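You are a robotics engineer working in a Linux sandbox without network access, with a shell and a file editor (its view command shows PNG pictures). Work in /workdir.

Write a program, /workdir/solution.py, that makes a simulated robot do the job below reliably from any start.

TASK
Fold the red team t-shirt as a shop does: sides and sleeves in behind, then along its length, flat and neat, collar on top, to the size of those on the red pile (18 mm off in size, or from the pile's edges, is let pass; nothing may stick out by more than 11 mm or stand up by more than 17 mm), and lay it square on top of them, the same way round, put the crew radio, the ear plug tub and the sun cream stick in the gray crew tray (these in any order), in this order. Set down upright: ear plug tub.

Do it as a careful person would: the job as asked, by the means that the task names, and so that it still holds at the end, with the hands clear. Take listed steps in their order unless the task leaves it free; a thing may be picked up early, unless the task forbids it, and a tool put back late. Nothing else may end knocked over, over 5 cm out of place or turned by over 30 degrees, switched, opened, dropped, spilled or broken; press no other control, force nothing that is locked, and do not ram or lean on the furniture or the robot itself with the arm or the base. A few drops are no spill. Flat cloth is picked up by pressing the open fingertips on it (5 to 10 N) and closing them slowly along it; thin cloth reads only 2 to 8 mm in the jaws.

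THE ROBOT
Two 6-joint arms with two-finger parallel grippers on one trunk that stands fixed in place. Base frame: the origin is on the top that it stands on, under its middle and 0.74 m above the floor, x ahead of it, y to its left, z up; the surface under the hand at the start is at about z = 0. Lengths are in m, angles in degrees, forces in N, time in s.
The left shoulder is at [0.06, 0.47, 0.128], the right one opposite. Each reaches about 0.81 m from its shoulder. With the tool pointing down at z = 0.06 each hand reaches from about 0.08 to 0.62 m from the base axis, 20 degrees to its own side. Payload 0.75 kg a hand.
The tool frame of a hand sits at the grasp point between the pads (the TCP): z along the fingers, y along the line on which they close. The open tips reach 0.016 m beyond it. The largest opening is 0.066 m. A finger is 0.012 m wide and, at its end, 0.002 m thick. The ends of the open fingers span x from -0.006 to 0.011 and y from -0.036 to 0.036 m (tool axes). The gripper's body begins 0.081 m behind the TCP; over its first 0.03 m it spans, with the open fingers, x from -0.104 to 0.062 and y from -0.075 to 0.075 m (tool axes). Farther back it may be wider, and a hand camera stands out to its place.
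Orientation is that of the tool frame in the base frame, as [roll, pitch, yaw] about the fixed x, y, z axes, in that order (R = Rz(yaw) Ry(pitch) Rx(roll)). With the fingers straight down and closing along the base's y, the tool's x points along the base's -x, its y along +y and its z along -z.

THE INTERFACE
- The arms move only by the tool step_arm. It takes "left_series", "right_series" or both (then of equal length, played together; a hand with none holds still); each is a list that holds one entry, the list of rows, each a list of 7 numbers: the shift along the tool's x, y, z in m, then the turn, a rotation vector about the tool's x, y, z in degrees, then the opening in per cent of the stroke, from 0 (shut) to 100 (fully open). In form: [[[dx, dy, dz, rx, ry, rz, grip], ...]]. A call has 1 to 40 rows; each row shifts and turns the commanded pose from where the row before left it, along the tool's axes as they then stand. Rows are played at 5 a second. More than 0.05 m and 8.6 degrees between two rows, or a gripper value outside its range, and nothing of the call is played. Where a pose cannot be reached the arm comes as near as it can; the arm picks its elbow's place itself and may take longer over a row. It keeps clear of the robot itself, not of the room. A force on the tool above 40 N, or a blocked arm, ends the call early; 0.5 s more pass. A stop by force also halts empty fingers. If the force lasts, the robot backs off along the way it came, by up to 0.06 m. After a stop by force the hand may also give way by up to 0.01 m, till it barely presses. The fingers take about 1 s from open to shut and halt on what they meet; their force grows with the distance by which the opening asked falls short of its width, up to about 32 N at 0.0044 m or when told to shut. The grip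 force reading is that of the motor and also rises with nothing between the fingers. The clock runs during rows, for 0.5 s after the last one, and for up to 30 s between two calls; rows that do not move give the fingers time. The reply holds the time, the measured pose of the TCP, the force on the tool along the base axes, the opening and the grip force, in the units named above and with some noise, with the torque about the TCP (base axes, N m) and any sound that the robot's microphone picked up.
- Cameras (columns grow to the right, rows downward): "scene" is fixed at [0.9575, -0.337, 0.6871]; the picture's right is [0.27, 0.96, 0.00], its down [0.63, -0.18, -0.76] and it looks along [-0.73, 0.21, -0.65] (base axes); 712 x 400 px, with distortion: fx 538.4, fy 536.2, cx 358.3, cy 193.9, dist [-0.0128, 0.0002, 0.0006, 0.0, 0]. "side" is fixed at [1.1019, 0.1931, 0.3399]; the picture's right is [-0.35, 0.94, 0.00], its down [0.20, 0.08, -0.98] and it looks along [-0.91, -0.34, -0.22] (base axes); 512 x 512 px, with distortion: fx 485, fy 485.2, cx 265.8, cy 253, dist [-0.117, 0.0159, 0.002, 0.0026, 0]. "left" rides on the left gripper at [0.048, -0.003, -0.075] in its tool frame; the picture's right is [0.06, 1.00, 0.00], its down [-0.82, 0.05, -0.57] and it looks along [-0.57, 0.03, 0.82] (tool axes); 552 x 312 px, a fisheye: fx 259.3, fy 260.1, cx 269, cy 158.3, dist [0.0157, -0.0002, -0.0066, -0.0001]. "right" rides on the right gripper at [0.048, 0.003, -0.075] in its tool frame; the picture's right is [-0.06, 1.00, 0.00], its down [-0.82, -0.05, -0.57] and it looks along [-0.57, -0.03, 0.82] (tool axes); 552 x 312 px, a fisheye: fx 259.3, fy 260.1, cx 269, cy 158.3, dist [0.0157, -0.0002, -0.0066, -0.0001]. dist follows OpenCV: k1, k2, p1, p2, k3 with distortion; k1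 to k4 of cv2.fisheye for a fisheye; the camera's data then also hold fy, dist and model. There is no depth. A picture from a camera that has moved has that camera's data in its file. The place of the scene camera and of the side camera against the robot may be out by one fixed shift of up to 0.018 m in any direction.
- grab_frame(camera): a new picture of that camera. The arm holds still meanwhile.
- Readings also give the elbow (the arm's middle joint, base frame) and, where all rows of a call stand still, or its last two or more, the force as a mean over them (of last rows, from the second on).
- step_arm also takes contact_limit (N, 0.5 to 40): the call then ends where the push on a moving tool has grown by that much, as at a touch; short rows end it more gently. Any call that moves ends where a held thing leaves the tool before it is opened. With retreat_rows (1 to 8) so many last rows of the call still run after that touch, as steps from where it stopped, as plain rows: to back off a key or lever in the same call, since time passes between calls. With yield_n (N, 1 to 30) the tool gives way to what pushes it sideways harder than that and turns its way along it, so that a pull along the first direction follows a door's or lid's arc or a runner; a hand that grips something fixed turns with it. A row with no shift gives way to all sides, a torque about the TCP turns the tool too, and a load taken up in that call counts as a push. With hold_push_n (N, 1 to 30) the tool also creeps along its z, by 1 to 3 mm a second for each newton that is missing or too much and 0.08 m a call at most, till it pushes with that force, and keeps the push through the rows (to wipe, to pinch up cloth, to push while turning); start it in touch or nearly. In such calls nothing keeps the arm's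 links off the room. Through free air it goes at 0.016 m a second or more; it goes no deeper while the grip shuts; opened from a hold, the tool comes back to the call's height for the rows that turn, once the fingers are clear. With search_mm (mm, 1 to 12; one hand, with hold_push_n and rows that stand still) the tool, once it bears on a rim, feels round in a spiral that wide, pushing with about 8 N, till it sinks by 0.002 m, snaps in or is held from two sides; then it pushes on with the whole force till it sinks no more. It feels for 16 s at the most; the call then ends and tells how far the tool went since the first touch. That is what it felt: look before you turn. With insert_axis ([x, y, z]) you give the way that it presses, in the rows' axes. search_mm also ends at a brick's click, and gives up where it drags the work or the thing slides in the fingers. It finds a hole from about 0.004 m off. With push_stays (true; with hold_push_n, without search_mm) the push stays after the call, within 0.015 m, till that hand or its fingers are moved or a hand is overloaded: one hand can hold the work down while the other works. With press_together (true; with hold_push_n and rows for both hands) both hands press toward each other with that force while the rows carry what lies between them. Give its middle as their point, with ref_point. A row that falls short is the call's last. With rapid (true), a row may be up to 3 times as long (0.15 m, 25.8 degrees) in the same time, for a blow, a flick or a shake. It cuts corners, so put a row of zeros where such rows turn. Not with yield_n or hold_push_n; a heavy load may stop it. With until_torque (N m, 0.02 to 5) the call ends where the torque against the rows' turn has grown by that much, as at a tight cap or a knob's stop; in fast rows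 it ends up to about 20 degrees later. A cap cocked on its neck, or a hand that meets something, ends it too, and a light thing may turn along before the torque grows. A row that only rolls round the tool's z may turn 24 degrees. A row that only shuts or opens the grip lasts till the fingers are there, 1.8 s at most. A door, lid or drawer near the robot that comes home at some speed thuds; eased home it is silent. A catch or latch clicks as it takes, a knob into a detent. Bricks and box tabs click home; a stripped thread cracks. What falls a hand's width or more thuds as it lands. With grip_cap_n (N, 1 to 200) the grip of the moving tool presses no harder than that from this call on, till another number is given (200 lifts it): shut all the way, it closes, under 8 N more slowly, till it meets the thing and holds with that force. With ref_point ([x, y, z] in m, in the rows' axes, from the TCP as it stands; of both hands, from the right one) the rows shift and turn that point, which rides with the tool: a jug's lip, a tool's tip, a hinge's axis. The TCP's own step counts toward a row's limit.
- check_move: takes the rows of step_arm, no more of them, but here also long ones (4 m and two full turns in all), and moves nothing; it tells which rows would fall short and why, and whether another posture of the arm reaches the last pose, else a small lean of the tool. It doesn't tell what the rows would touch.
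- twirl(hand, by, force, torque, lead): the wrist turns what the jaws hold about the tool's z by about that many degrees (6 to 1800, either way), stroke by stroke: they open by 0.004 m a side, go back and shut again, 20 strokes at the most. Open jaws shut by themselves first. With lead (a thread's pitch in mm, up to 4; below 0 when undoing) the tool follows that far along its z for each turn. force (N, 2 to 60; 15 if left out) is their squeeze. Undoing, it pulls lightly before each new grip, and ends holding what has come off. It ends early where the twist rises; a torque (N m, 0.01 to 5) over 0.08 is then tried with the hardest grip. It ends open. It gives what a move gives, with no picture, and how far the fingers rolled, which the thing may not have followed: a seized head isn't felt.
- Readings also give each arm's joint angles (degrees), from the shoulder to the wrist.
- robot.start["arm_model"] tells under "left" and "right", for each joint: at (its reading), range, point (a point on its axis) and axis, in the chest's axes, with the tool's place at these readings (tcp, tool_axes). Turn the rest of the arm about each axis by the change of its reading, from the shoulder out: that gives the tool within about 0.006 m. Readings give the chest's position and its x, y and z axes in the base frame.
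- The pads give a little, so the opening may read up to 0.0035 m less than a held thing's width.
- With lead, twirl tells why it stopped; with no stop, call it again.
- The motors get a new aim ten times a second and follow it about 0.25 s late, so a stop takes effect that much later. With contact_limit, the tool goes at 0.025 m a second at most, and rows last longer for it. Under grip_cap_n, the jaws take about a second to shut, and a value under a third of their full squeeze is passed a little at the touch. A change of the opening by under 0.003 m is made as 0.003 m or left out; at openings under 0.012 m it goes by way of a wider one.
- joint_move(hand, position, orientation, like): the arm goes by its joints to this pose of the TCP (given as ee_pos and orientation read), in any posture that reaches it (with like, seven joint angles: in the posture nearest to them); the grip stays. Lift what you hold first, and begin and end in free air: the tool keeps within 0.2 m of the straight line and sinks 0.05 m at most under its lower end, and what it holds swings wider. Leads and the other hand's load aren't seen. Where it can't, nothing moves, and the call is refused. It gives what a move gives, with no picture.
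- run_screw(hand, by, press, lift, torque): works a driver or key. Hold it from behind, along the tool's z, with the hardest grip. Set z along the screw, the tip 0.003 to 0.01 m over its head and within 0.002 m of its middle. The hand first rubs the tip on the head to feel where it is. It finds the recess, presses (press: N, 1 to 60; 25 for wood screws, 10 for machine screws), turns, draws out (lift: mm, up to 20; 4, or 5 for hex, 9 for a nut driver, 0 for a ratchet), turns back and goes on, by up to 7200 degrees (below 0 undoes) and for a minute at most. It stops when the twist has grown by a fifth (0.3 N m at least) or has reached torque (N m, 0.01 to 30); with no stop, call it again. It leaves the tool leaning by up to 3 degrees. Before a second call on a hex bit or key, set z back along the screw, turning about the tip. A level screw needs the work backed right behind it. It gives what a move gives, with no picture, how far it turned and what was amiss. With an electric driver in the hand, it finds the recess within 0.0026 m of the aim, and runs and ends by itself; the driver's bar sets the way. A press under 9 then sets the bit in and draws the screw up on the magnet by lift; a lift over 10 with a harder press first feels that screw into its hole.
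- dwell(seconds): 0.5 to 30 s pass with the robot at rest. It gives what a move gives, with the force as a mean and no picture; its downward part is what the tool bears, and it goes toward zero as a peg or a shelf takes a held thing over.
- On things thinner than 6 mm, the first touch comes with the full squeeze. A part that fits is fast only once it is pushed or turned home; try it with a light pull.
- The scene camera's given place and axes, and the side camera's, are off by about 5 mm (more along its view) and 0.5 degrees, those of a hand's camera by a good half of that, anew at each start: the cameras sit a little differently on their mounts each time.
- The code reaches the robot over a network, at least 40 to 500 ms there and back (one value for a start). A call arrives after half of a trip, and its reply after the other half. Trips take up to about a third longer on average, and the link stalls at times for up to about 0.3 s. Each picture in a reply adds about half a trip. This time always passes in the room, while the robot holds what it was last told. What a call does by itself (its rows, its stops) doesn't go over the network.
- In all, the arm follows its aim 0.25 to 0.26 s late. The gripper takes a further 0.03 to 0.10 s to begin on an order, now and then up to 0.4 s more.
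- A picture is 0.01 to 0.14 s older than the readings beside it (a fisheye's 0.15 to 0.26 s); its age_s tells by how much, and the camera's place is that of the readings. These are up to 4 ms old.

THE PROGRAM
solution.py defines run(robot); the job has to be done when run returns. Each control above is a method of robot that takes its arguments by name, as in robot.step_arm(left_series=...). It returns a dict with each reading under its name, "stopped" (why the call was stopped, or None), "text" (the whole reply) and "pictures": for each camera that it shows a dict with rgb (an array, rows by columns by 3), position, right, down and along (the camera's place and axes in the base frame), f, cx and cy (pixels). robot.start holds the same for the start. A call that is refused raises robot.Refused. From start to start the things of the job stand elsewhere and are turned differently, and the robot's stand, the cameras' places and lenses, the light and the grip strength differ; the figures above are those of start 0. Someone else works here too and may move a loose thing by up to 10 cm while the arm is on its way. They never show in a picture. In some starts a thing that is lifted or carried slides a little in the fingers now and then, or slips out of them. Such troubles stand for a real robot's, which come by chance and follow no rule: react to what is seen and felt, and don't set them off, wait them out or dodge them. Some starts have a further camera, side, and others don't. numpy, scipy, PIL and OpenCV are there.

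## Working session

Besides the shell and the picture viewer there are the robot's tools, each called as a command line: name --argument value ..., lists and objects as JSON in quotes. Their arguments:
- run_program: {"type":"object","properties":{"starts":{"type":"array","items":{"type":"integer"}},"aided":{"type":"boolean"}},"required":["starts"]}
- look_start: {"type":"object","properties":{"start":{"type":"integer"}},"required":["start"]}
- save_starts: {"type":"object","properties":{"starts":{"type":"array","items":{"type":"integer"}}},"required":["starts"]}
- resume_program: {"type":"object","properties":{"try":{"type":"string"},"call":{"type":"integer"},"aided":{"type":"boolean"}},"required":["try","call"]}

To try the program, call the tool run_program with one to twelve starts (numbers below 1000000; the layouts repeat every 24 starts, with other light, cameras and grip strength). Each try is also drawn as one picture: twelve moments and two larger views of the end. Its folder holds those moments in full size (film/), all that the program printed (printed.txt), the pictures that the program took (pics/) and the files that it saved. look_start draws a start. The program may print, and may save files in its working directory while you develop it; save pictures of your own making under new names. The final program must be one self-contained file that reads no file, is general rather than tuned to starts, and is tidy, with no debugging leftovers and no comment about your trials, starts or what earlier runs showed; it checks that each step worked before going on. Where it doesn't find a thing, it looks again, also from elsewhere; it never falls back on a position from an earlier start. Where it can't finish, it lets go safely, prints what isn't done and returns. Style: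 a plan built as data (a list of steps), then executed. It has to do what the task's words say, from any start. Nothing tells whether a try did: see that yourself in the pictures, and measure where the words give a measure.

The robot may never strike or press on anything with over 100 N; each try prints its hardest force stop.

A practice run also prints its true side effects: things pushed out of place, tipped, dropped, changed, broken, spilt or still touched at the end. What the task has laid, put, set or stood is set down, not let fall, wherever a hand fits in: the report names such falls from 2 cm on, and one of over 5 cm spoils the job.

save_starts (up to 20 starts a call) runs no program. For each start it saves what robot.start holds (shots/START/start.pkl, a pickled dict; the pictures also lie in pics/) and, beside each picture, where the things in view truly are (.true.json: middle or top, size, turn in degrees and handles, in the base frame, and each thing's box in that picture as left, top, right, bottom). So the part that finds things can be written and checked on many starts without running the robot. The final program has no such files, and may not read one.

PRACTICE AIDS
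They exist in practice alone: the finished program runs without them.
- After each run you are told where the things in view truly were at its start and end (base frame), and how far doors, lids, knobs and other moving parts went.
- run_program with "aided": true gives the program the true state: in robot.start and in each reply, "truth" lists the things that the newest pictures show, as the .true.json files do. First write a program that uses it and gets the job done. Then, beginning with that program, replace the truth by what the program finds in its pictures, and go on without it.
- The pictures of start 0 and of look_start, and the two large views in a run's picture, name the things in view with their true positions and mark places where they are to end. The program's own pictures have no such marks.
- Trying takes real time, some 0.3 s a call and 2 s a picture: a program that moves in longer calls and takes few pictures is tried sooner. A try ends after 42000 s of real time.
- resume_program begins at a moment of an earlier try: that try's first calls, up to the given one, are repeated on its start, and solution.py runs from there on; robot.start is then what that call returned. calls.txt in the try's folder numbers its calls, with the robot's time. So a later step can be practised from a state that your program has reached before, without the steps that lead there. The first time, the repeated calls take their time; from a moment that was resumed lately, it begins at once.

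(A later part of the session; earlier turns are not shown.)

```bash
cd /workdir && cat src/30_vision.py src/40_calibrate.py
```

```text
# ---------------------------------------------------------------- pictures

Colour = namedtuple("Colour", "hue hue_spread saturation value dark_channel contrast")
RED = Colour(-3, 13, (0.36, 1), (0.15, 2), 1, 1.25)
ORANGE = Colour(18, 7, (0.5, 1), (0.25, 2), 2, 1.7)
YELLOW = Colour(49, 10, (0.45, 1), (0.3, 2), 2, 1.3)
BLUE = Colour(225, 25, (0.33, 1), (0.16, 2), 0, 1.7)
GRAY = Colour(222, 45, (0.04, 0.25), (0.22, 0.8), 1, 1.15)


class View:
    """A picture with its camera, whose place is corrected by what is known of the errors."""

    def __init__(self, rig, camera, picture):
        self.rig, self.camera, self.picture = rig, camera, picture
        rgb = cv2.GaussianBlur(picture["rgb"].astype(np.float32), (0, 0), 0.8)
        self.rgb = rgb / np.median(rgb[rgb.min(-1) >= np.percentile(rgb.min(-1), 85)], 0)   # the table is white
        self.hsv = cv2.cvtColor(self.rgb, cv2.COLOR_RGB2HSV)
        self.given = (np.asarray(picture["position"], float),
                      np.column_stack([picture["right"], picture["down"], picture["along"]]))
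        if camera in HANDS:
            arm = rig.arms[camera]
            tcp, axes = arm.read(rig.reply)
            self.joints = arm.inverse(tcp, axes)
            self.given = axes.T @ (self.given[0] - tcp), axes.T @ self.given[1]
        self.focal = np.array([picture["f"], picture.get("fy", picture["f"])])
        self.centre = np.array([picture["cx"], picture["cy"]])
        self.lens = np.asarray(picture.get("dist", np.zeros(5)), float)
        self.fisheye = picture.get("model") == "fisheye"

    def place(self, errors=None):
        """The camera's true position and axes."""
        position, axes = self.given
        if self.camera not in HANDS:
            errors = self.rig.scene_errors if errors is None else errors
            return position + errors[:3], axes @ turn(errors[3:])
        arm = self.rig.arms[self.camera]
        errors = arm.errors if errors is None else errors
        tcp, tool = arm.true_tcp(self.joints, errors)
        return tcp + tool @ (position + errors[9:12]), tool @ turn(errors[12:15]) @ axes

    def rays(self, pixels):
        """Unit rays through pixels, in the camera's axes."""
        flat = (np.asarray(pixels, float).reshape(-1, 2) - self.centre) / self.focal
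        if not len(flat):
            return np.zeros((0, 3))
        if not self.fisheye:
            flat = cv2.undistortPoints(flat[:, None], np.eye(3), self.lens)[:, 0]
            return unit(np.c_[flat, np.ones(len(flat))])
        angle = radius = np.linalg.norm(flat, axis=1)
        for _ in range(6):
            angle = radius / np.polyval([*self.lens[3::-1], 1], angle ** 2)
        return np.c_[unit(flat) * np.sin(angle)[:, None], np.cos(angle)]

    def pixels(self, points):
        """Pixels of points in the base frame; far outside the picture for those behind the camera."""
        position, axes = self.place()
        own = (np.asarray(points, float) - position) @ axes
        angle = np.arctan2(np.linalg.norm(own[..., :2], axis=-1), own[..., 2])[..., None]
        if self.fisheye:
            flat = unit(own[..., :2]) * angle * np.polyval([*self.lens[3::-1], 1], angle ** 2)
        else:
            k1, k2, p1, p2, k3 = self.lens
            a, b = np.moveaxis(own[..., :2] / np.maximum(own[..., 2:], 1e-3), -1, 0)
            r2 = a * a + b * b
            gain = np.polyval([k3, k2, k1, 1], r2)
            flat = np.stack([a * gain + 2 * p1 * a * b + p2 * (r2 + 2 * a * a),
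                             b * gain + 2 * p2 * a * b + p1 * (r2 + 2 * b * b)], -1)
        return np.where(angle < (1.3 if self.fisheye else 0.85), flat * self.focal + self.centre, -1e4)

    def on_level(self, rays, z, errors=None):
        """Where rays meet the level z."""
        position, axes = self.place(errors)
        rays = rays @ axes.T
        return position[:2] + rays[:, :2] * ((z - position[2]) / np.minimum(rays[:, 2], -0.02))[:, None]

    def sample(self, image, points):
        """Values of an image of this view at points of the base frame; 0 outside it."""
        pixels = self.pixels(points).astype(np.float32)
        return cv2.remap(image.astype(np.float32), pixels[..., 0], pixels[..., 1], cv2.INTER_LINEAR)

    def pale(self):
        return (self.hsv[..., 1] < 0.2) & (self.hsv[..., 2] > 0.45)

    def mask(self, colour):
        """Where the picture has this colour, with what the colour encloses."""
        hue, saturation, value = np.moveaxis(self.hsv, -1, 0)
        inside = np.abs((hue - colour.hue + 180) % 360 - 180) < colour.hue_spread
        for level, (low, high) in ((saturation, colour.saturation), (value, colour.value)):
            inside &= (low <= level) & (level <= high)
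        return ndimage.binary_fill_holes(ndimage.binary_opening(inside))

    def edge(self, colour):
        """Pixels, to a fraction, where a colour ends against something paler, and their outward ways."""
        mask = self.mask(colour)
        contours = cv2.findContours(mask.astype(np.uint8), cv2.RETR_EXTERNAL, cv2.CHAIN_APPROX_NONE)[0]
        pixels = np.vstack([np.zeros((0, 2), int)] + [c[:, 0] for c in contours if len(c) > 30])
        slope = np.gradient(cv2.GaussianBlur(mask.astype(np.float32), (0, 0), 2.0))
        outward = -unit(np.stack(slope[::-1], -1)[pixels[:, 1], pixels[:, 0]])
        steps = np.arange(-5, 6.01, 0.25)
        across = pixels[:, None] + steps[:, None] * outward[:, None]
        light = ndimage.map_coordinates(self.rgb[..., colour.dark_channel], [across[..., 1], across[..., 0]], order=1)
        inside, outside = light[:, :8], light[:, -10:]
        clear = ((outside.mean(1) > np.maximum(0.33, colour.contrast * inside.mean(1))) & (inside.min(1) > 0)
                 & (outside.min(1) > 0.8 * outside.mean(1)))
        rise = np.gradient(light, axis=1)
        rise = np.maximum(rise - 0.5 * rise.max(1, keepdims=True), 0)
        return (pixels + outward * ((rise * steps).sum(1) / (rise.sum(1) + 1e-9))[:, None])[clear], outward[clear]


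def look_from(rig, poses):
    """Bring the hands to these poses and take a picture with each."""
    rig.move({hand: [pose] for hand, pose in poses.items()}, speed=TRAVEL, rest=2)
    return [rig.look(hand) for hand in poses]


# ---------------------------------------------------------------- outlines
# An outline has one row for each corner, clockwise as seen from above:
# its place, and the lowest and highest level at which the thing is that wide.

Fit = namedtuple("Fit", "values misfit seen")


def prism(corners, low, high):
    return np.c_[corners, np.broadcast_to([low, high], (len(corners), 2))]


def placed(outline, frame):
    return np.c_[frame.to_table(outline[:, :2]), outline[:, 2:]]


def match_outline(views, colour, outline, yaws, taken=()):
    """The rough place of a large thing and how well it matches there, 1 at best.

    It is not sought inside the outlines that other things have taken.
    """
    step, corner, half = 0.005, np.array([-0.5, -1.2]), 110
    x, y = np.meshgrid(corner[0] + step * np.arange(360), corner[1] + step * np.arange(480), indexing="ij")
    grid = np.stack([x, y, np.full_like(x, outline[:, 3].mean())], -1)
    evidence = np.clip(sum(view.sample(np.where(view.mask(colour), 1, -1 * view.pale()), grid) for view in views), -1, 1)

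    def filled(image, cells, value):
        return cv2.fillPoly(image, [np.round(cells[:, ::-1]).astype(np.int32)], value)

    for other in taken:
        filled(evidence, (other[:, :2] - corner) / step, -1)
    matches = []
    for yaw in yaws:
        inside = filled(np.zeros((2 * half, 2 * half), np.float32), placed(outline, Frame(0, 0, yaw))[:, :2] / step + half, 1)
        template = 2 * inside - cv2.dilate(inside, np.ones((9, 9), np.uint8))
        scores = cv2.matchTemplate(evidence, template, cv2.TM_CCORR) / np.abs(template).sum()
        cell = np.array(np.unravel_index(scores.argmax(), scores.shape))
        matches.append((Frame(*(corner + step * (cell + half)), yaw), scores.max()))
    return max(matches, key=lambda match: match[1])


def fit_outline(views, colour, outline_for, start, spread):
    """Fit the values of outline_for to where the colour ends in the views.

    Also gives the median misfit in mm and the share of the outline that is seen where it should be.
    """
    level, edges = outline_for(start)[:, 2:].mean(), []
    for view in views:
        pixels, outward = view.edge(colour)
        rays = view.rays(pixels)
        points = view.on_level(rays, level)
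        outward = unit(view.on_level(view.rays(pixels + outward), level) - points)
        keep = rays @ view.place()[1][2] < -0.5
        edges.append((view, rays[keep], points[keep], outward[keep]))

    def normals(outline):
        return unit(np.roll(outline, -1, 0) - outline)[:, 1::-1] * [-1, 1]

    def pairs_at(values):
        outline = outline_for(values)
        levels = np.minimum(outline, np.roll(outline, -1, 0))[:, 2:]
        sides, crossings = [], []
        for view, rays, points, outward in edges:
            distances = side_distances(points, outline[:, :2]) + (outward @ normals(outline[:, :2]).T < 0.7)
            keep, side = distances.min(1) < 0.035, distances.argmin(1)
            sides.append(side[keep])
            crossings.append(np.stack([view.on_level(rays[keep], z) for z in levels[side[keep]].T], 1))
        return np.concatenate(sides), np.concatenate(crossings)

    def residuals_for(values):
        side, crossings = pairs_at(values)

        def residuals(values):
            corners = outline_for(values)[:, :2]
            return 1000 * ((crossings - corners[side, None]) * normals(corners)[side, None]).sum(-1).min(1)
        return residuals

    values, misfit = robust_fit(residuals_for, start, spread, [20, 20, 14, 10, 7, 5, 4, 3, 2, 2, 1.5, 1.5])
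    close = pairs_at(values)[1][np.abs(misfit) < 4].reshape(-1, 2)
    if len(close) < 20:
        return Fit(values, np.inf, 0.0)
    gaps = np.linalg.norm(points_along(outline_for(values)[:, :2])[:, None] - close, axis=-1).min(1)
    return Fit(values, np.median(np.abs(misfit)), np.mean(gaps < 0.006))


def fit_place(views, colour, outline, guess):
    """Fit a rigid outline. The fit's values are its frame."""
    fit = fit_outline(views, colour, lambda values: placed(outline, Frame(*values)), astuple(guess), [0.03, 0.03, 20])
    return fit._replace(values=Frame(*fit.values))


# ---------------------------------------------------------------- the shirt as it lies

# One half of the shirt's pattern: u from the collar's tips to the hem, v across.
HALF_PATTERN = np.array([(0.0175, 0), (0.0155, 0.0241), (0.0088, 0.0469), (0, 0.0573), (0.0125, 0.0705),
                         (0.0503, 0.1688), (0.1198, 0.2854), (0.2239, 0.2199), (0.2067, 0.182), (0.5036, 0.182)])
SHIRT_LENGTH, BODY_HALF_WIDTH = HALF_PATTERN[-1]
SLEEVE_HALF_WIDTH = HALF_PATTERN[:, 1].max()
SHOULDER_U = 0.025
CLOTH_Z = 0.003
FOLD_HEIGHT = 0.016


@dataclass
class Shirt:
    """The shirt on a level, with its frame between the collar's tips.

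    edges holds for each side that is folded in (1 left, -1 right) how far its fold lies
    from the frame's axis at the shoulder, half way down and at the far end.
    """
    frame: Frame
    length: float = SHIRT_LENGTH
    edges: dict = field(default_factory=dict)
    skew: float = 0.0
    level: float = 0.0

    def stations(self):
        return np.linspace(SHOULDER_U, self.length, 3)

    def edge(self, side, u):
        return np.interp(u, self.stations(), self.edges[side])

    def own_outline(self):
        doubled = self.length < 0.75 * SHIRT_LENGTH
        halves = []
        for side in (1, -1):
            half = prism(HALF_PATTERN, CLOTH_Z, CLOTH_Z)
            if side in self.edges:
                top = FOLD_HEIGHT * (2 if doubled else 1) - 0.006
                half = np.vstack([half[:5], prism(np.c_[self.stations(), self.edges[side]], 0.006, top)])
            half[-1, 0] = self.length + side * self.skew
            halves.append(half * [1, side, 1, 1] + [0, 0, self.level, self.level])
        return np.vstack([halves[0], halves[1][:0:-1]])

    def outline(self):
        return placed(self.own_outline(), self.frame)

    def values(self):
        return np.concatenate([astuple(self.frame), [self.length, self.skew], *self.edges.values()])

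    def with_values(self, values):
        return replace(self, frame=Frame(*values[:3]), length=values[3], skew=values[4],
                       edges=dict(zip(self.edges, values[5:].reshape(-1, 3))))

    def centred(self):
        """The same shirt with its axis midway between two side folds."""
        if len(self.edges) < 2:
            return self
        line = np.polyfit(self.stations(), (self.edges[1] - self.edges[-1]) / 2, 1)
        frame = Frame(*self.frame.at(0, line[1])[:2], self.frame.yaw + np.degrees(line[0]))
        edges = {side: edge - side * np.polyval(line, self.stations()) for side, edge in self.edges.items()}
        return replace(self, frame=frame, edges=edges, skew=self.skew + line[0] * self.edges[1][-1])


def fit_shirt(views, guess):
    """Fit the place and the folds of a shirt. The fit's values are that shirt."""
    spread = [0.02, 0.02, 4, 0.02, 0.004] + [0.008] * 3 * len(guess.edges)
    fit = fit_outline(views, RED, lambda values: guess.with_values(values).outline(), guess.values(), spread)
    return fit._replace(values=guess.with_values(fit.values).centred())


def find_shirt(job, expected):
    """Look at the shirt from both sides, and from elsewhere if need be, and note how it lies."""
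    rig, views = job.rig, []
    for shift, height, yaw in ((0, 0.22, 90), (-0.08, 0.26, 50), (0.06, 0.18, 100)):
        poses = {}
        for hand, arm in rig.arms.items():
            v = 0.06 + (expected.edges[arm.side][1] if arm.side in expected.edges else BODY_HALF_WIDTH)
            poses[hand] = Pose(expected.frame.at(expected.length / 2 + shift, arm.side * v, height),
                               tool_axes(expected.frame.yaw - arm.side * yaw, 8), STROKE)
        views += look_from(rig, poses)
        fit = fit_shirt(views, expected)
        if fit.seen < 0.6:
            yaws = expected.frame.yaw + np.arange(-20, 21, 4)
            frame, _ = match_outline(views, RED, expected.own_outline(), yaws, [placed(PILE_OUTLINE, job.pile)])
            fit = fit_shirt(views, replace(expected, frame=frame))
        if fit.seen >= 0.6:
            job.shirt = fit.values
            return job.shirt
    raise Failed("the shirt does not have the outline that it should have")


# ---------------------------------------------------------------- calibration on the open shirt

# Looks for the left hand, mirrored for the right: u, v, height, yaw, lean, roll.
SEARCH_LOOKS = [(0.20, 0.18, 0.24, -20, -10, 0), (0.34, 0.24, 0.26, -60, -5, 0), (0.20, 0.36, 0.28, 0, -10, 0)]
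CALIBRATION_LOOKS = [(0.10, 0.14, 0.22, 0, -15, 0), (0.16, 0.20, 0.13, 35, 0, 0), (0.05, 0.06, 0.08, 0, 0, 0),
                     (0.16, 0.16, 0.12, -40, 0, 22), (0.26, 0.20, 0.17, -85, 0, 0), (0.36, 0.22, 0.10, -110, 10, 0),
                     (0.38, 0.16, 0.09, -20, 15, -20), (0.30, 0.14, 0.18, 10, 5, 0)]


def look_with_each_hand(rig, frame, looks):
    views = []
    for hand, arm in rig.arms.items():
        for u, v, z, yaw, lean, roll in looks:
            axes = tool_axes(frame.yaw + yaw * arm.side, lean, roll * arm.side)
            views += look_from(rig, {hand: Pose(frame.at(u, v * arm.side, z), axes, STROKE)})
        rig.park([hand])
    return views


def calibrate(rig, views, rough):
    """Fit the open shirt's frame and the errors of both arms and the scene camera to the shirt's outline."""
    count, pattern = len(Arm.ERROR_SPREAD), Shirt(rough).own_outline()[:, :2]
    share = {"left": slice(3, 3 + count), "right": slice(3 + count, 3 + 2 * count), "scene": slice(3 + 2 * count, None)}
    edges = [(view, view.rays(view.edge(RED)[0][::4])) for view in views]

    def residuals_for(x):
        pairs = []
        for view, rays in edges:
            errors = x[share[view.camera]]
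            distances = side_distances(Frame(*x[:3]).to_own(view.on_level(rays, CLOTH_Z, errors)), pattern)
            keep = (distances.min(1) < 0.04) & (rays @ view.place(errors)[1][2] < -0.35)
            pairs.append((view, rays[keep], distances.argmin(1)[keep]))

        def residuals(x):
            corners = np.c_[Frame(*x[:3]).to_table(pattern), np.full(len(pattern), CLOTH_Z)]
            out = []
            for view, rays, side in pairs:
                position, axes = view.place(x[share[view.camera]])
                planes = unit(np.cross(corners - position, np.roll(corners, -1, 0) - position)) @ axes
                out.append((rays * planes[side]).sum(1) * view.focal[0])
            return np.concatenate(out)
        return residuals

    spread = np.r_[0.05, 0.05, 5, Arm.ERROR_SPREAD, Arm.ERROR_SPREAD, [0.012] * 3, [0.5] * 3]
    start = np.r_[astuple(rough), np.zeros(len(spread) - 3)]
    x, misfit = robust_fit(residuals_for, start, spread, [16, 16, 12, 8, 8, 6, 4, 4, 3, 2, 2, 1.5, 1, 1, 0.7, 0.7, 0.7])
    if len(misfit) < 400 or np.median(np.abs(misfit)) > 0.5:
        return None
    rig.scene_errors = x[share["scene"]]
    for arm in rig.arms.values():
        joints = arm.joints_for(arm.pose)
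        arm.errors = x[share[arm.name]]
        tcp, axes = arm.true_tcp(joints)
        arm.pose = Pose(tcp + TIP * axes[:, 2], axes, arm.pose.opening)
    return Frame(*x[:3])


def find_open_shirt(job):
    rig, base = job.rig, Frame(0, 0, 0)
    for hand, arm in rig.arms.items():
        rig.jump(hand, arm.rest_pose)
    for look in SEARCH_LOOKS:
        views = [rig.look("scene")] + look_with_each_hand(rig, base, [look])
        rough, score = match_outline(views, RED, Shirt(base).own_outline(), range(-30, 31, 3))
        frame = score > 0.5 and calibrate(rig, views + look_with_each_hand(rig, rough, CALIBRATION_LOOKS), rough)
        if frame:
            job.shirt = Shirt(frame)
            return
    raise Failed("no open shirt is to be seen")
```

```bash
cd /workdir && cat src/50_fold.py src/60_pile.py
```

```text
# ---------------------------------------------------------------- folding

FOLDED_LENGTH = 0.256
FOLD_LINE = np.array([0.105, 0.094])            # from the shirt's axis, at the shoulder and at the hem
FOLDED_EDGE = np.array([0.107, 0.100, 0.097])   # where that side then ends: at the shoulder, half way, at the hem
COLLAR_X = 0.07                 # as near as the hands can work beside the trunk
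AXIS_Y = {-1: -0.016, 1: 0.03}  # after each side fold, so that both hands reach the next grips
LAYING_DRAG = np.array([0.025, 0.045])          # keeps the body taut, off the flap, while that is laid
CREEP = 0.016                   # how far a fold ends beyond the fingertips that laid it
CLOTH_IN_JAWS = 0.002


def in_turn(points):
    """Way points that name both hands' poses, as one way for each hand."""
    return {hand: [point[hand] for point in points] for hand in points[0]}


def closing(pose):
    """Rows that shut the fingers slowly. The hand stirs a little, so that no row waits for the fingers."""
    rows = [pose._replace(opening=opening) for opening in np.arange(pose.opening - 0.007, 0.0125, -0.007)]
    return rows + [rows[-1]._replace(opening=0, tip=rows[-1].tip + 0.0002 * (-1) ** i * UP) for i in range(4)]


def work_cloth(rig, rows):
    """Play rows, and tell whether these hands then have cloth.

    One layer that escapes the jaws stops the robot; it goes on as long as they hold more.
    """
    while True:
        stop = rig.play(rows)
        held = all(rig.width(hand) >= CLOTH_IN_JAWS for hand in rows)
        if stop and "left the tool" not in stop.reason:
            raise Failed(f"the move ended early: {stop.reason}")
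        if not stop or not held:
            return held
        rows = stop.rows_left


def carry(rig, way, **pace):
    if not work_cloth(rig, rig.route(in_turn(way), **pace)):
        raise Failed("the shirt has slipped out of the fingers")


def check_unmoved(job, views):
    """Look for the shirt anew if these views have it elsewhere than it was."""
    before = job.shirt
    frame, _ = match_outline(views + [job.rig.look("scene")], RED, before.own_outline(), [before.frame.yaw],
                             [placed(PILE_OUTLINE, job.pile)])
    if np.abs(before.frame.to_own(frame.at(0, 0))).max() > 0.018:
        if np.abs(find_shirt(job, replace(before, frame=frame)).outline() - before.outline()).max() > 0.018:
            raise Moved("the shirt keeps being moved")
        job.shirt = before


def pinch(job, grips, opening):
    """Press the open fingertips on the cloth and close them slowly along it, harder if that brings up nothing."""
    rig = job.rig
    check_unmoved(job, look_from(rig, {hand: Pose(grip.tip + 0.10 * UP, grip.axes, STROKE) for hand, grip in grips.items()}))
    for depth in (0.006, 0.010, 0.015):
        rig.move({hand: [Pose(grip.tip + 0.022 * UP, grip.axes, opening)] for hand, grip in grips.items()}, speed=0.2, rest=1)
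        rows = rig.route({hand: [Pose(grip.tip - depth * UP, grip.axes)] for hand, grip in grips.items()}, speed=0.05, rest=1)
        rows = {hand: poses + closing(poses[-1]) for hand, poses in rows.items()}
        rows = rig.route({hand: [Pose(grip.tip + 0.008 * UP)] for hand, grip in grips.items()}, speed=0.05, rest=1, start=rows)
        if work_cloth(rig, rows):
            return
        grips = {hand: grip for hand, grip in grips.items() if rig.width(hand) < CLOTH_IN_JAWS}
    raise Failed("the cloth does not come up between the fingers")


def leave_fold(rig, outward):
    """Let go of a fold that has been laid down, away from the cloth."""
    rig.move({hand: [Pose(arm.pose.tip + away * outward + rise * UP, None, opening)
                     for away, rise, opening in ((0.004, 0, 0.019), (0.012, 0, 0.026), (0.022, 0.006, None),
                                                 (0.03, 0.03, None), (0.025, 0.12, None))]
              for hand, arm in rig.arms.items()}, speed=0.12)
    rig.park()


def draw_near(job):
    """Slide the open shirt toward the robot under the fingertips, to leave room for the pile beyond it."""
    rig = job.rig
    for _ in range(3):
        frame = job.shirt.frame
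        goal = Frame(min(frame.x, COLLAR_X), np.clip(frame.y, 0, 0.1), np.clip(frame.yaw, -2, 2))
        if np.all(np.abs(np.subtract(astuple(frame), astuple(goal))) < [0.015, 0.012, 3]):
            return
        way = [{hand: Pose(place.at(0.12, 0.12 * arm.side, z), tool_axes(place.yaw), STROKE) for hand, arm in rig.arms.items()}
               for place, z in ((frame, 0.1), (frame, 0.02), (frame, -0.003), (goal, -0.003), (goal, 0.02), (goal, 0.1))]
        rig.move(in_turn(way[:2]), speed=TRAVEL)
        rig.move(in_turn(way[2:5]), speed=0.06)
        rig.move(in_turn(way[5:]), speed=TRAVEL)
        find_shirt(job, Shirt(goal))
    raise Failed("the shirt does not slide")


def fold_side(job, side):
    """Lift the fold line at shoulder and hem till side and sleeve hang, then lay the line outward over them."""
    if not job.shirt.edges:
        draw_near(job)
    rig, shirt, frame = job.rig, job.shirt, job.shirt.frame
    shoulder_u, hem_u = 0.055, SHIRT_LENGTH - 0.039
    line = FOLD_LINE + (np.clip((FOLDED_EDGE - shirt.edges[-side])[::2], -0.008, 0.008) if shirt.edges else 0)
    flap = [SLEEVE_HALF_WIDTH, BODY_HALF_WIDTH] - line
    drag = max(side * (AXIS_Y[side] - frame.y) - CREEP, *LAYING_DRAG)
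    height, travel = flap + [0.012, 0.035], flap + [0.022, 0.06]
    hands = HANDS[::-side]      # at the shoulder, at the hem
    spots = [frame.at(u, side * v, CLOTH_Z) for u, v in zip((shoulder_u, hem_u), line)]
    leans = [rig.arms[hand].lean_to_reach(spot, frame.yaw) for hand, spot in zip(hands, spots)]

    def taut(inward, z, slack, roll):
        """Both hands, with the fold line stretched between them."""
        v = side * (line - inward)
        run = np.sqrt((hem_u - shoulder_u + 0.003 - 0.6 * slack) ** 2 - (v[1] - v[0]) ** 2 - (z[1] - z[0]) ** 2)
        tilt, yaw = np.degrees(np.arctan2([z[0] - z[1], v[1] - v[0]], run)) + [0, frame.yaw]
        return {hands[0]: Pose(frame.at(hem_u + slack - run, v[0], z[0]), tool_axes(yaw, leans[0] - tilt)),
                hands[1]: Pose(frame.at(hem_u + slack, v[1], z[1]), tool_axes(yaw, leans[1] - tilt / 2, -side * roll))}

    pinch(job, {hand: Pose(spot, tool_axes(frame.yaw, lean)) for hand, spot, lean in zip(hands, spots, leans)}, 0.04)
    up = [taut((travel - LAYING_DRAG) * share ** 1.6, 0.011 + (height - 0.011) * share, 0.005 * share, 30 * share)
          for share in (0.2, 0.45, 0.72, 1)]
    down = [taut(travel * (1 - out) - LAYING_DRAG, height + (0.013 - height) * sunk, 0.005 * (1 - out), 30 * min(1, 2.4 - 2 * out))
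            for out, sunk in ((0.12, 0.14), (0.4, 0.62), (0.6, 0.76), (0.8, 0.88), (1, 1))]
    carry(rig, up, speed=0.17, rest=1)
    carry(rig, down + [taut(-drag, np.full(2, 0.013), 0, 12)], speed=0.15)
    leave_fold(rig, heading(frame.yaw + side * 90))
    find_shirt(job, replace(shirt, frame=frame.shifted(0, side * (drag + CREEP)), edges={**shirt.edges, side: FOLDED_EDGE}))


# The stroke that gathers the lower half under the upper one: the fold's way along the shirt, and its height.
GATHERING_STROKE = [(-0.025, 0.04), (-0.07, 0.09), (-0.135, 0.118), (-0.235, 0.125), (-0.14, 0.118), (-0.065, 0.08),
                    (-0.028, 0.035), (-0.017, 0.02)]


def across(rig, shirt, frame, along, z, spread=0.0):
    """Both hands on a line across the shirt, each near its side and closing along the shirt."""
    return {hand: Pose(frame.at(along, arm.side * (shirt.edge(arm.side, FOLDED_LENGTH) - 0.02 + spread), z),
                       tool_axes(frame.yaw - 90 * arm.side, 33)) for hand, arm in rig.arms.items()}


def fold_length(job):
    """Lift the shirt across its middle, draw the lower half in behind the upper one and lay the fold down again."""
    rig, shirt, frame = job.rig, job.shirt, job.shirt.frame
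    pinch(job, across(rig, shirt, frame, FOLDED_LENGTH, CLOTH_Z), 0.05)
    carry(rig, [across(rig, shirt, frame, FOLDED_LENGTH + along, z, 0.002) for along, z in GATHERING_STROKE], speed=0.17)
    leave_fold(rig, heading(frame.yaw))
    edges = {side: shirt.edge(side, np.linspace(SHOULDER_U, FOLDED_LENGTH, 3)) + 0.002 for side in shirt.edges}
    find_shirt(job, Shirt(frame.shifted(0.01), FOLDED_LENGTH - 0.01, edges))


# ---------------------------------------------------------------- the pile
# The pile stands where only the left hand reaches. It is pushed to where both do, and back afterwards.

PILE_OUTLINE = prism([(-0.111, 0.094), (-0.088, 0.104), (0.02, 0.104), (0.110, 0.093), (0.116, 0.02), (0.106, -0.096),
                      (-0.04, -0.105), (-0.090, -0.104), (-0.100, -0.089), (-0.119, -0.089)], 0.008, 0.031)
PILE_HEIGHT = 0.041
PILE_OFFSET = 0.005             # of its outline's origin beyond the middle of its top
PILE_GAP = 0.025                # left between the shirt's fold and the pile
# A face to push on: the way in which that moves the pile, how far from its middle the fingertips then are,
# and how far before it they come down.
Face = namedtuple("Face", "way depth gap")
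LEFT_FACE, RIGHT_FACE = Face(-94, 0.099, 0.02), Face(95, 0.099, 0.02)
NEAR_FACE, FAR_FACE = Face(0, 0.122, 0.02), Face(178, 0.127, 0.03)
# A push: its length, the way's bend (1/m) at its start and end, and by how many degrees the way slants to the face.
Push = namedtuple("Push", "length first last slant")
PUSH_STATIONS = 10
FETCHING_PUSH, RETURNING_PUSH = 0.12, 0.19      # the longest between two looks
TURNING_ARM = 0.011             # a push this far beside the middle bends the pile's way by 1/m
PUSH_LEANS = sorted(range(8, 51, 2), key=lambda lean: abs(lean - 28))
PILE_LOOKS = [(0.26, 0.45, 0.28, 0), (0.28, 0.28, 0.28, -10), (0.32, 0.58, 0.26, 10)]


def look_over(rig, frame, hand="left"):
    """A picture with all of the pile in it."""
    way = frame.at(0, 0) - rig.arms[hand].shoulder
    yaw, far = np.degrees(np.arctan2(way[1], way[0])), np.clip(np.hypot(*way[:2]) - 0.36, 0, 0.25)
    tip = frame.at(0, 0, 0.28 - 0.12 * far) - (0.08 + 0.36 * far) * heading(yaw)
    return look_from(rig, {hand: Pose(tip, tool_axes(yaw, 92 * far - 15), STROKE)})


def on_pile(shirt, pile):
    """The shirt as it would lie square on the pile."""
    return replace(shirt, frame=pile.shifted(-PILE_OFFSET - shirt.length / 2), level=PILE_HEIGHT)


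def fit_pile(job, views, guess):
    """Fit the pile's frame, by the shirt's outline once that lies on top."""
    if not job.shirt.level:
        return fit_place(views, RED, PILE_OUTLINE, guess)
    fit = fit_shirt(views, on_pile(job.shirt, guess))
    return fit._replace(values=fit.values.frame.shifted(PILE_OFFSET + fit.values.length / 2))


def find_pile(job):
    """Look down on the pile where it is thought to be, or else search for it."""
    rig = job.rig
    taken = [] if job.shirt.level else [job.shirt.outline()]
    for look in [None] * bool(job.pile) + PILE_LOOKS:
        guess = job.pile
        if look:
            views = look_from(rig, {"left": Pose(np.array(look[:3]), tool_axes(look[3], -10), STROKE)})
            guess, score = match_outline(views, RED, PILE_OUTLINE, range(-45, 46, 5), taken)
            if score < 0.45:
                continue
        fit = fit_pile(job, look_over(rig, guess), guess)
        if fit.seen > 0.45:
            job.pile = fit.values
            return job.pile
    raise Failed("the pile is not to be seen")


def note_pile(job):
    job.pile_home = find_pile(job)
    job.rig.park(["left"])


def pushed_along(pile, face, push):
    """The frames through which a push on one face moves the pile."""
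    share = np.linspace(0, 1, PUSH_STATIONS + 1)
    yaws = pile.yaw + np.degrees(push.length * (push.first * share + (push.last - push.first) * share ** 2 / 2))
    way = np.radians((yaws[1:] + yaws[:-1]) / 2 + face.way + push.slant)
    x, y = np.cumsum(np.c_[[pile.x, pile.y], np.stack([np.cos(way), np.sin(way)]) * push.length / PUSH_STATIONS], 1)
    return [Frame(*values) for values in zip(x, y, yaws)]


def plan_push(pile, face, cost):
    """The push whose frames have the least cost, the shorter and straighter the better."""
    def effort(values):
        push = Push(*values)
        return cost(pushed_along(pile, face, push)) + push.length * (1 + (push.first ** 2 + push.last ** 2) / 4 + push.slant ** 2 / 25)

    starts = [(length, first, last, 1) for length in np.arange(0.02, 0.55, 0.04) for first in (-3, -1, 1, 3) for last in (-3, -1, 1, 3)]
    bounds = [(0, 0.55), (-4, 4), (-4, 4), (-7, 7)]
    return Push(*optimize.minimize(effort, min(starts, key=effort), bounds=bounds, method="L-BFGS-B").x)


def at_face(job, hand, face, pile, aside, gap=0.0):
    """The pose with both open fingertips at the foot of a face, or None if that is out of reach."""
    arm, yaw = job.rig.arms[hand], pile.yaw + face.way
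    tip = pile.at(0, 0, job.push_height) - (face.depth + gap) * heading(yaw) - aside * heading(yaw + 90)
    poses = (Pose(tip, tool_axes(yaw - 180, -lean) if face is FAR_FACE else tool_axes(yaw, lean), STROKE) for lean in PUSH_LEANS)
    return next(filter(arm.reaches, poses), None)


def pushing_way(job, face, push):
    """The hand that gets farther with a push and its poses, from just before the face on. None if neither reaches."""
    frames = pushed_along(job.pile, face, push)
    best_aside = TURNING_ARM * (push.first + push.last) / 2 + face.depth * np.tan(np.radians(push.slant))
    for aside in np.clip(best_aside + np.array([0, -0.02, 0.02, -0.04, 0.04, -0.07, 0.07]), -0.05, 0.05):
        ways = {hand: list(takewhile(bool, [at_face(job, hand, face, frames[0], aside, face.gap)]
                                     + [at_face(job, hand, face, frame, aside) for frame in frames])) for hand in HANDS}
        hand = max(HANDS, key=lambda hand: len(ways[hand]))
        if len(ways[hand]) > 3:
            return hand, ways[hand]
    return None


def push_pile(job, face, push, longest):
    """Do the first part of a push and look where the pile has got to."""
    rig, share = job.rig, min(1, longest / max(push.length, 0.001))
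    push = push._replace(length=share * push.length, last=push.first + share * (push.last - push.first))
    frames, found = pushed_along(job.pile, face, push), pushing_way(job, face, push)
    if not found:
        raise Failed("no hand reaches the side of the pile")
    hand, (start, *way) = found
    if hand == "right":
        rig.park(["left"])
    rig.move({hand: [start._replace(tip=start.tip + 0.12 * UP), start._replace(tip=start.tip + 0.03 * UP)]}, speed=0.2)
    stop = rig.play(rig.route({hand: [start] + way}, speed=0.08))
    if stop:
        job.push_height += 0.002
    tip = rig.where(hand).tip
    job.pile = frames[min(range(len(way)), key=lambda i: np.linalg.norm(way[i].tip - tip))]
    back = -0.02 * heading(job.pile.yaw + face.way)
    rig.move({hand: [Pose(tip + back + 0.008 * UP), Pose(tip + back + 0.12 * UP)]}, speed=0.2)
    if hand == "right" or stop:
        rig.park([hand])
    find_pile(job)


def fetch_pile(job):
    """Push the pile round the gathered shirt till it stands in line with it, just beyond its fold."""
    shirt = job.shirt
    job.pile_home = find_pile(job)
    goal = shirt.frame.shifted(shirt.length + PILE_GAP + 0.118)
    keep_clear = points_along(shirt.outline()[:, :2], 40)

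    def crowding(frames):
        room = min((np.abs(pile.to_own(keep_clear)) - [0.118, 0.105]).max(1).min() for pile in frames[2::2])
        return (max(0, 0.018 - room) / 0.003) ** 2

    def toward(goal, *passes):
        return lambda frames: off_by(frames[-1], goal, *passes) + crowding(frames)

    corner = Frame(*goal.at(0.008, 0.265)[:2], goal.yaw + 4)
    for _ in range(16):
        along, aside = goal.to_own(job.pile.at(0, 0))
        if off_by(job.pile, goal, 0.025, 0.009, 5) < 1:
            return job.rig.park(["left"])
        if aside > 0.285:
            face, cost = LEFT_FACE, toward(corner, 0.04, 0.005, 4)
        elif aside > 0.22 and along < -0.005:
            face, cost = NEAR_FACE, toward(corner, 0.005, 0.03, 3)
        else:
            face, cost = LEFT_FACE if aside > 0 else RIGHT_FACE, toward(goal, 0.012, 0.004, 2)
        push_pile(job, face, plan_push(job.pile, face, cost), FETCHING_PUSH)
    raise Failed("the pile does not get in line with the shirt")


# The fold's way onto the pile: along the pile from its middle, and the height.
# It climbs steeply enough not to shove the pile's top shirt along, yet leans enough to keep the side folds shut.
LAYING_STROKE = [(-0.145, 0.06), (-0.125, 0.11), (-0.06, 0.175), (-0.035, 0.226), (-0.003, 0.212), (0.036, 0.175),
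                 (0.067, 0.132), (0.09, 0.09), (0.101, 0.06)]


def lay_on_pile(job):
    """Draw the fold up over the pile to its far edge. The near edge smooths out the lower half."""
    rig, pile = job.rig, job.pile
    shirt = find_shirt(job, job.shirt)
    pinch(job, across(rig, shirt, shirt.frame, shirt.length - 0.014, CLOTH_Z + 0.004), 0.04)
    carry(rig, [across(rig, shirt, pile, along, z, 0.002) for along, z in LAYING_STROKE], speed=0.145)
    leave_fold(rig, heading(pile.yaw))
    views = []
    for hand in HANDS:
        views += look_over(rig, pile, hand)
        rig.park([hand])
    fit = fit_shirt(views, on_pile(replace(shirt, edges=dict.fromkeys(shirt.edges, FOLDED_EDGE), skew=0), pile))
    job.shirt = fit.values
    corners = pile.shifted(-PILE_OFFSET).to_own(job.shirt.outline())
    if fit.seen < 0.5 or np.abs(np.r_[corners.max(0), -corners.min(0)] - [0.122, 0.1075] * 2).max() > 0.018:
        raise Failed("the shirt does not lie square on the pile")


def return_pile(job):
    home = job.pile_home

    def cost(frames):
        return off_by(frames[-1], home, 0.008, 0.008, 4)

    for _ in range(10):
        if off_by(job.pile, home, 0.011, 0.011, 5) < 1:
            break
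        beyond_reach = next((way for way in np.arange(0, 0.3, 0.01)
                             if at_face(job, "left", RIGHT_FACE, job.pile.shifted(0, way), 0, RIGHT_FACE.gap)), 0)
        if beyond_reach:
            face, push = RIGHT_FACE, Push(beyond_reach + 0.035, 0.6, 0.6, 3)
        else:
            choices = [(face, plan_push(job.pile, face, cost)) for face in (RIGHT_FACE, FAR_FACE, LEFT_FACE)]
            face, push = min((choice for choice in choices if pushing_way(job, *choice)), default=(RIGHT_FACE, Push(0, 0, 0, 0)),
                             key=lambda choice: cost(pushed_along(job.pile, *choice)))
            if cost(pushed_along(job.pile, face, push)) > cost([job.pile]) - 0.8:
                break
        # No hand gets at the near face there, so the pile must not be pushed too far in.
        push_pile(job, face, push, max(0.025, 0.7 * push.length) if face is FAR_FACE else RETURNING_PUSH)
    job.rig.park(["left"])
    if np.hypot(job.pile.x - home.x, job.pile.y - home.y) > 0.04 or abs(job.pile.yaw - home.yaw) > 25:
        raise Failed("the pile is not back in its place")
```

```bash
cd /workdir && cat src/70_tray.py src/80_plan.py src/90_run.py; cat dev/ev.py
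```

```text
# ---------------------------------------------------------------- the things for the tray

# A way in which a thing can rest: the corners of its coloured body and of its white cap, if it has one.
# What is not round from above has its length along u. grip_z is that of the fingertips over its foot.
Shape = namedtuple("Shape", "solids round grip_z")
# The slot is its place in the tray, whose u points away from the robot.
Thing = namedtuple("Thing", "name colour width force slot shapes")
Place = namedtuple("Place", "frame shape")


def rounded_box(half_length, half_width, corner):
    return np.array([(u * (half_length - corner * a), v * (half_width - corner * b))
                     for u, v in ((1, 1), (1, -1), (-1, -1), (-1, 1)) for a, b in ((1, 0), (0, 1))[::u * v]])


def solid(corners, low, high):
    return np.array([(*corner[:2], z) for corner in corners for z in (low, high)])


def capped_cylinder(radius, cap_radius, cap_z, height, grip_z):
    """Its shapes, upright and lying."""
    circle = np.array([heading(angle) for angle in range(0, 360, 15)])
    solids = [solid(radius * circle, 0, cap_z), solid(cap_radius * circle, cap_z, height)]
    return [Shape(solids, True, grip_z), Shape([s[:, ::-1] + [-height / 2, 0, cap_radius] for s in solids], False, 0.005)]


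STICK = Thing("sun cream stick", ORANGE, 0.035, 12, (-0.045, -0.048), capped_cylinder(0.017, 0.018, 0.054, 0.07, 0.022))
TUB = Thing("ear plug tub", BLUE, 0.041, 12, (0.042, -0.044), capped_cylinder(0.0197, 0.021, 0.029, 0.045, 0.012))
RADIO = Thing("crew radio", YELLOW, 0.052, 25, (0, 0.032), [Shape([solid(rounded_box(0.045, 0.026, 0.006), 0.002, 0.027)], False, 0.005)])
THINGS = (STICK, TUB, RADIO)
TRAY_OUTLINE = prism(rounded_box(0.089, 0.089, 0.008), 0.026, 0.03)
TRAY_HEIGHT, TRAY_FLOOR, TRAY_INSIDE = 0.03, 0.004, 0.087
TRAY_LOOKS = [(0.26, -0.35, 0.28, 0, -10), (0.40, -0.30, 0.26, 0, 0), (0.30, -0.15, 0.28, 0, -10),
              (0.32, -0.50, 0.28, 0, -10), (0.44, -0.48, 0.24, 80, 0), (0.16, -0.30, 0.26, 0, -10)]


def solids_at(place):
    return [np.c_[place.frame.to_table(points[:, :2]), points[:, 2]] for points in place.shape.solids]


def top_of(place):
    return max(points[:, 2].max() for points in place.shape.solids)


def silhouette(view, place):
    """How much of each pixel a thing's coloured body would cover."""
    canvas = np.zeros(2 * np.array(view.rgb.shape[:2]), np.uint8)
    for points, shade in sorted(zip(solids_at(place), (255, 0)), key=lambda s: -np.linalg.norm(s[0].mean(0) - view.place()[0])):
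        cv2.fillConvexPoly(canvas, cv2.convexHull(np.round(32 * view.pixels(points) + 8).astype(np.int32)), shade, shift=4)
    return cv2.resize(canvas, view.rgb.shape[1::-1], interpolation=cv2.INTER_AREA) / np.float32(255)


def fit_silhouette(view, patch, shape, yaw):
    """The place at which the shape covers a patch of the picture best, and how well, 1 at best."""
    open_to_view = patch | (view.hsv[..., 2] > 0.2)

    def middle(image):
        return view.on_level(view.rays(ndimage.center_of_mass(image)[::-1]), shape.solids[0][:, 2].mean())[0]

    spot = target = middle(patch)
    for _ in range(3):
        drawn = silhouette(view, Place(Frame(*spot, yaw), shape))
        if drawn.any():
            spot = spot + 0.8 * (target - middle(drawn))

    def place(x):
        return Place(Frame(*(spot + x[:2] / 200), yaw + (0 if shape.round else 15 * x[2])), shape)

    def misfit(x):
        drawn = silhouette(view, place(x))
        return -drawn[patch].sum() / (patch.sum() + drawn[open_to_view].sum() - drawn[patch].sum())

    best = optimize.minimize(misfit, np.zeros(3), method="Nelder-Mead",
                             options={"initial_simplex": np.eye(4, 3), "xatol": 0.05, "fatol": 0.003})
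    return place(best.x), -best.fun


def spot_thing(view, thing):
    """Where and how the thing rests in this view, or None."""
    labels, count = ndimage.label(view.mask(thing.colour))
    patches = []
    for patch in (labels == label for label in range(1, count + 1)):
        points = view.on_level(view.rays(np.argwhere(patch)[:, ::-1]), 0.02)
        if len(points) > 50 and np.ptp(points, axis=0).max() < 0.15 and np.linalg.norm(points.mean(0) - [0.3, -0.3]) < 0.45:
            patches.append(patch)
    fits = []
    for shape in thing.shapes:
        yaws = [0] if shape.round else range(0, 180 * len(shape.solids), 60)
        fits += [fit_silhouette(view, patch, shape, yaw) for patch in patches for yaw in yaws]
        if any(match > 0.8 for _, match in fits):
            break
    return max((fit for fit in fits if fit[1] > 0.6), key=lambda fit: fit[1], default=[None])[0]


def spot_tray(view, before):
    """The tray's frame in this view, or None. A part of it is enough if that is where it was before."""
    rough, score = match_outline([view], GRAY, TRAY_OUTLINE, range(-45, 45, 5))
    fit = fit_place([view], GRAY, TRAY_OUTLINE, rough)
    if before and fit.seen > 0.35 and off_by(fit.values, before, 0.005, 0.005, 3) < 1:
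        return before
    return fit.values if score > 0.3 and fit.seen > 0.52 else None


def survey(job, sought):
    """Look from one place after another till the tray and the sought thing have been seen."""
    before, job.tray, job.places[sought.name] = job.tray, None, None
    for x, y, z, yaw, lean in TRAY_LOOKS:
        view, = look_from(job.rig, {"right": Pose(np.array([x, y, z]), tool_axes(yaw, lean), STROKE)})
        job.tray = job.tray or spot_tray(view, before)
        for thing in THINGS:
            job.places[thing.name] = spot_thing(view, thing) or job.places.get(thing.name)
        if job.tray and job.places[sought.name]:
            return job.places[sought.name]
    raise Failed(f"the {sought.name if job.tray else 'tray'} is not to be seen")


def in_tray(job, place):
    return np.abs(job.tray.to_own(np.vstack(solids_at(place)))).max() < TRAY_INSIDE


def obstacles(job, thing):
    """Points round the tray and round each of the other things, with their heights."""
    others = [job.places[other.name] for other in THINGS if other is not thing and job.places.get(other.name)]
    return [(points_along(placed(TRAY_OUTLINE, job.tray)[:, :2]), TRAY_HEIGHT)] + [
        (points_along(cv2.convexHull(np.vstack(solids_at(place))[:, :2].astype(np.float32))[:, 0], 30), top_of(place) + TRAY_FLOOR)
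        for place in others]


def gap(points, others):
    return np.linalg.norm(points[:, None, :2] - others[:, :2], axis=-1).min()


def hand_yaw(job, thing, place):
    """The yaw at which the open fingers have most room round the thing, and the hand reaches it well."""
    arm, frame = job.rig.arms["right"], place.frame
    if not place.shape.round:
        return (frame.yaw + 70) % 180 - 70

    def merit(yaw):
        fingers = Frame(frame.x, frame.y, yaw).to_table([(0, 0.036), (0, -0.036), (0, 0.052), (0, -0.052)])
        room = min(0.022, *(gap(fingers, points) for points, _ in obstacles(job, thing)))
        return room - arm.lean_to_reach(frame.at(0, 0, 0.04), yaw) / 3000 - abs(yaw - 15) / 3e4
    return max(range(-60, 91, 10), key=merit)


def holds(rig, thing):
    return -0.007 < rig.width("right") - thing.width < 0.005


def take(job, thing):
    """Grip the thing, once a last look from close by has it where it was.

    Gives the hand's pose as it would be with the thing on the bare table, or None.
    """
    rig, arm, place = job.rig, job.rig.arms["right"], job.places[thing.name]
    for _ in range(4):
        yaw = hand_yaw(job, thing, place)
        lean = arm.lean_to_reach(place.frame.at(0, 0, 0.04), yaw)
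        above = Pose(place.frame.at(0, 0, max(top_of(place) + 0.03, 0.09)) - 0.035 * heading(yaw), tool_axes(yaw, lean), STROKE)
        rig.move({"right": [above._replace(tip=above.tip + 0.03 * UP)]}, speed=TRAVEL)
        expected, place = place, spot_thing(*look_from(rig, {"right": above}), thing)
        if not place:
            return None
        job.places[thing.name] = place
        if np.linalg.norm(place.frame.at(0, 0) - expected.frame.at(0, 0)) < 0.015 and place.shape is expected.shape:
            break
    yaw = yaw if place.shape.round else hand_yaw(job, thing, place)
    floor = TRAY_FLOOR if in_tray(job, place) else 0
    axes = tool_axes(yaw, lean)
    grip = Pose(place.frame.at(0, 0, floor + place.shape.grip_z) + (0.002 + 0.012 * np.tan(np.radians(lean))) * heading(yaw), axes, STROKE)
    rig.move({"right": [grip._replace(tip=grip.tip + (top_of(place) + 0.015 - place.shape.grip_z) * UP), grip]}, speed=0.07, rest=1)
    rig.run({"right": [grip._replace(opening=0)] * 3}, grip_cap_n=thing.force)
    return grip._replace(tip=grip.tip - floor * UP, opening=0) if holds(rig, thing) else None


def set_down(job, thing, grip):
    """Carry the thing just high enough to its slot, and set it on the tray's floor."""
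    rig, place = job.rig, job.places[thing.name]
    slot = job.tray.shifted(*thing.slot)
    rotation = turn(UP * (hand_yaw(job, thing, place._replace(frame=slot)) - np.degrees(np.arctan2(-grip.axes[0, 1], grip.axes[1, 1]))))
    goal = Pose(slot.at(0, 0, TRAY_FLOOR) + rotation @ (grip.tip - place.frame.at(0, 0)), rotation @ grip.axes, 0)
    way = np.linspace(place.frame.at(0, 0), slot.at(0, 0), 20)
    lift = 0.016 + max([TRAY_HEIGHT] + [height for points, height in obstacles(job, thing) if gap(way, points) < thing.width / 2 + 0.014])
    rig.move({"right": [grip._replace(tip=grip.tip + lift * UP)]}, speed=0.08)
    rig.move({"right": [goal._replace(tip=goal.tip + (lift - TRAY_FLOOR) * UP)]}, speed=0.12, rest=1)
    if holds(rig, thing):
        rig.move({"right": [goal._replace(tip=goal.tip - 0.002 * UP)]}, speed=0.05, rest=2)


def raise_hand(rig, hand):
    """Open the fingers just enough and go straight up."""
    arm = rig.arms[hand]
    rig.move({hand: [Pose(None, None, max(arm.pose.opening, min(rig.width(hand) + 0.018, STROKE)))]}, rest=2)
    rig.move({hand: [Pose(np.array([*arm.pose.tip[:2], max(arm.pose.tip[2], 0.12)]))]}, speed=0.12)


def put_in_tray(job, thing):
    rig = job.rig
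    for _ in range(6):
        if in_tray(job, survey(job, thing)):
            return
        try:
            grip = take(job, thing)
            if grip:
                set_down(job, thing, grip)
            raise_hand(rig, "right")
        except Failed as trouble:
            print(f"{thing.name}: {trouble}; trying again")
            raise_hand(rig, "right")
            rig.jump("right", rig.arms["right"].rest_pose)
    raise Failed(f"the {thing.name} does not stay in the fingers or in the tray")


def check_tray(job):
    for thing in THINGS:
        put_in_tray(job, thing)


# ---------------------------------------------------------------- the plan

@dataclass
class Job:
    """The robot and what has been seen of the things."""
    rig: Rig
    shirt: Shirt = None
    pile: Frame = None
    pile_home: Frame = None
    push_height: float = 0.009      # of the fingertips; raised if they catch on the table
    tray: Frame = None
    places: dict = field(default_factory=dict)


Step = namedtuple("Step", "name what action arguments needs")

PLAN = [
    Step("shirt", "find the open shirt", find_open_shirt, (), None),
    Step("pile", "find the pile", note_pile, (), "shirt"),
    Step("right", "fold the right side and sleeve in behind", fold_side, (-1,), "pile"),
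    Step("left", "fold the left side and sleeve in behind", fold_side, (1,), "right"),
    Step("length", "fold the shirt along its length", fold_length, (), "left"),
    Step("fetch", "bring the pile within reach of both hands", fetch_pile, (), "length"),
    Step("lay", "lay the shirt square on the pile", lay_on_pile, (), "fetch"),
    Step("return", "push the pile back to its place", return_pile, (), "length"),
    Step("stick", "put the sun cream stick in the tray", put_in_tray, (STICK,), "shirt"),
    Step("tub", "stand the ear plug tub in the tray", put_in_tray, (TUB,), "shirt"),
    Step("radio", "put the crew radio in the tray", put_in_tray, (RADIO,), "shirt"),
    Step("tray", "see that all three are in the tray", check_tray, (), "shirt"),
]


def let_go(rig):
    """Lower what the hands hold, open them and bring them clear."""
    for hand, arm in rig.arms.items():
        try:
            if arm.pose.opening == 0 and rig.width(hand) >= CLOTH_IN_JAWS:
                rig.play(rig.route({hand: [Pose(arm.pose.tip * [1, 1, 0] + 0.01 * UP)]}, speed=0.05), contact_limit=12)
            raise_hand(rig, hand)
            rig.jump(hand, arm.rest_pose)
        except (Failed, rig.robot.Refused) as trouble:
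            print(f"The {hand} hand could not be brought clear: {trouble}")


def perform(job, step, tries=3):
    try:
        step.action(job, *step.arguments)
    except Moved:
        if tries == 1:
            raise
        perform(job, step, tries - 1)


def run(robot):
    job, done = Job(Rig(robot)), {None}
    for step in PLAN:
        if step.needs not in done:
            print(f"Not done: {step.what}")
            continue
        try:
            perform(job, step)
            done.add(step.name)
        except (Failed, robot.Refused) as trouble:
            print(f"Not done: {step.what} ({trouble})")
            let_go(job.rig)
import sys, re, glob, json, numpy as np
def ev(d):
    L = open(d + '/log.txt').read().split('\n'); step = None; out = {}; order = []; shirt = None; piles = []; first = None
    for l in L:
        m = re.match(r'== (\w+) t=(\d+) real=(\d+) call=(\d+)', l)
        if m: step = m[1]; order.append(step); out[step] = dict(call=m[4], real=int(m[3]), w=[], n=0, fit=None, x=[]); continue
        if not step: continue
        o = out[step]
        if l.startswith('   work_cloth'): o['w'].append('/'.join(re.findall(r' w([\d.]+)', l)))
        if l.startswith('   push_pile'): o['n'] += .5
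        if l.startswith(('   shirt fit', '   open shirt')): o['fit'] = re.sub(r'\s*\[view.*', '', l[13:].strip())
        if l.startswith('   pile guess'): o['fit'] = re.sub(r'\s*\[view.*', '', l[l.index('fit'):]); first = first or o['fit']
        if l.startswith(('   STOP', 'Not done', '   REFUSED', '   SOUND', '   sides')): o['x'].append(l.strip()[:110])
        if 'LYING' in l: o['x'].append(l.strip())
        if l.startswith('   TRUE shirt'):
            m = re.match(r'   TRUE shirt corners (.*) own (.*) neck (.*) top (.*)', l); shirt = [json.loads(x) for x in m.groups()]; o['shirt'] = shirt
        if l.startswith('   TRUE folded'):
            m = re.match(r'.*(\[.*\]) (\S+)', l); o.setdefault('piles', []).append((json.loads(m[1]), float(m[2])))
    print('#####', d.split('/')[-1], 'real', out[order[-1]]['real'], 'home', first)
    for s in order:
        o = out[s]
        if s in ('stick', 'tub', 'radio', 'tray', 'end', 'pile') and not o['x']: continue
        w = [k for i, k in enumerate(o['w']) if i == 0 or k != o['w'][i - 1]]
        print(f" {s}@{o['call']}", o['fit'] or '', 'w', ' '.join(w), f"pushes {o['n']:.0f}" if o['n'] else '', f"top {o['shirt'][3]}" if 'shirt' in o else '')
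        for x in o['x']: print('     !', x)
        if s in ('fetch', 'return') and 'piles' in o: print('     true piles', o['piles'])
    for s in ('return', 'lay'):
        o = out.get(s, {})
        P = o.get('piles') or (s == 'lay' and out.get('fetch', {}).get('piles'))
        if 'shirt' in o and P:
            c, yaw = max(P, key=lambda p: p[0][2]); a = np.radians(yaw - 90); R = np.array([[np.cos(a), -np.sin(a)], [np.sin(a), np.cos(a)]])
            f = lambda p: np.round((np.array(p)[..., :2] - c[:2]) @ R).astype(int).tolist()
            print(f'   on pile ({s}): corners', f(o['shirt'][0]), 'own', f(o['shirt'][1]), 'z', [p[2] for p in o['shirt'][1]], 'neck', f(o['shirt'][2])); break
for a in sys.argv[1:] or [sorted(glob.glob('/workdir/runs/*'))[-1].split('/')[-1][:3]]:
    for d in sorted(glob.glob(f'/workdir/runs/{a}*')): ev(d)
```

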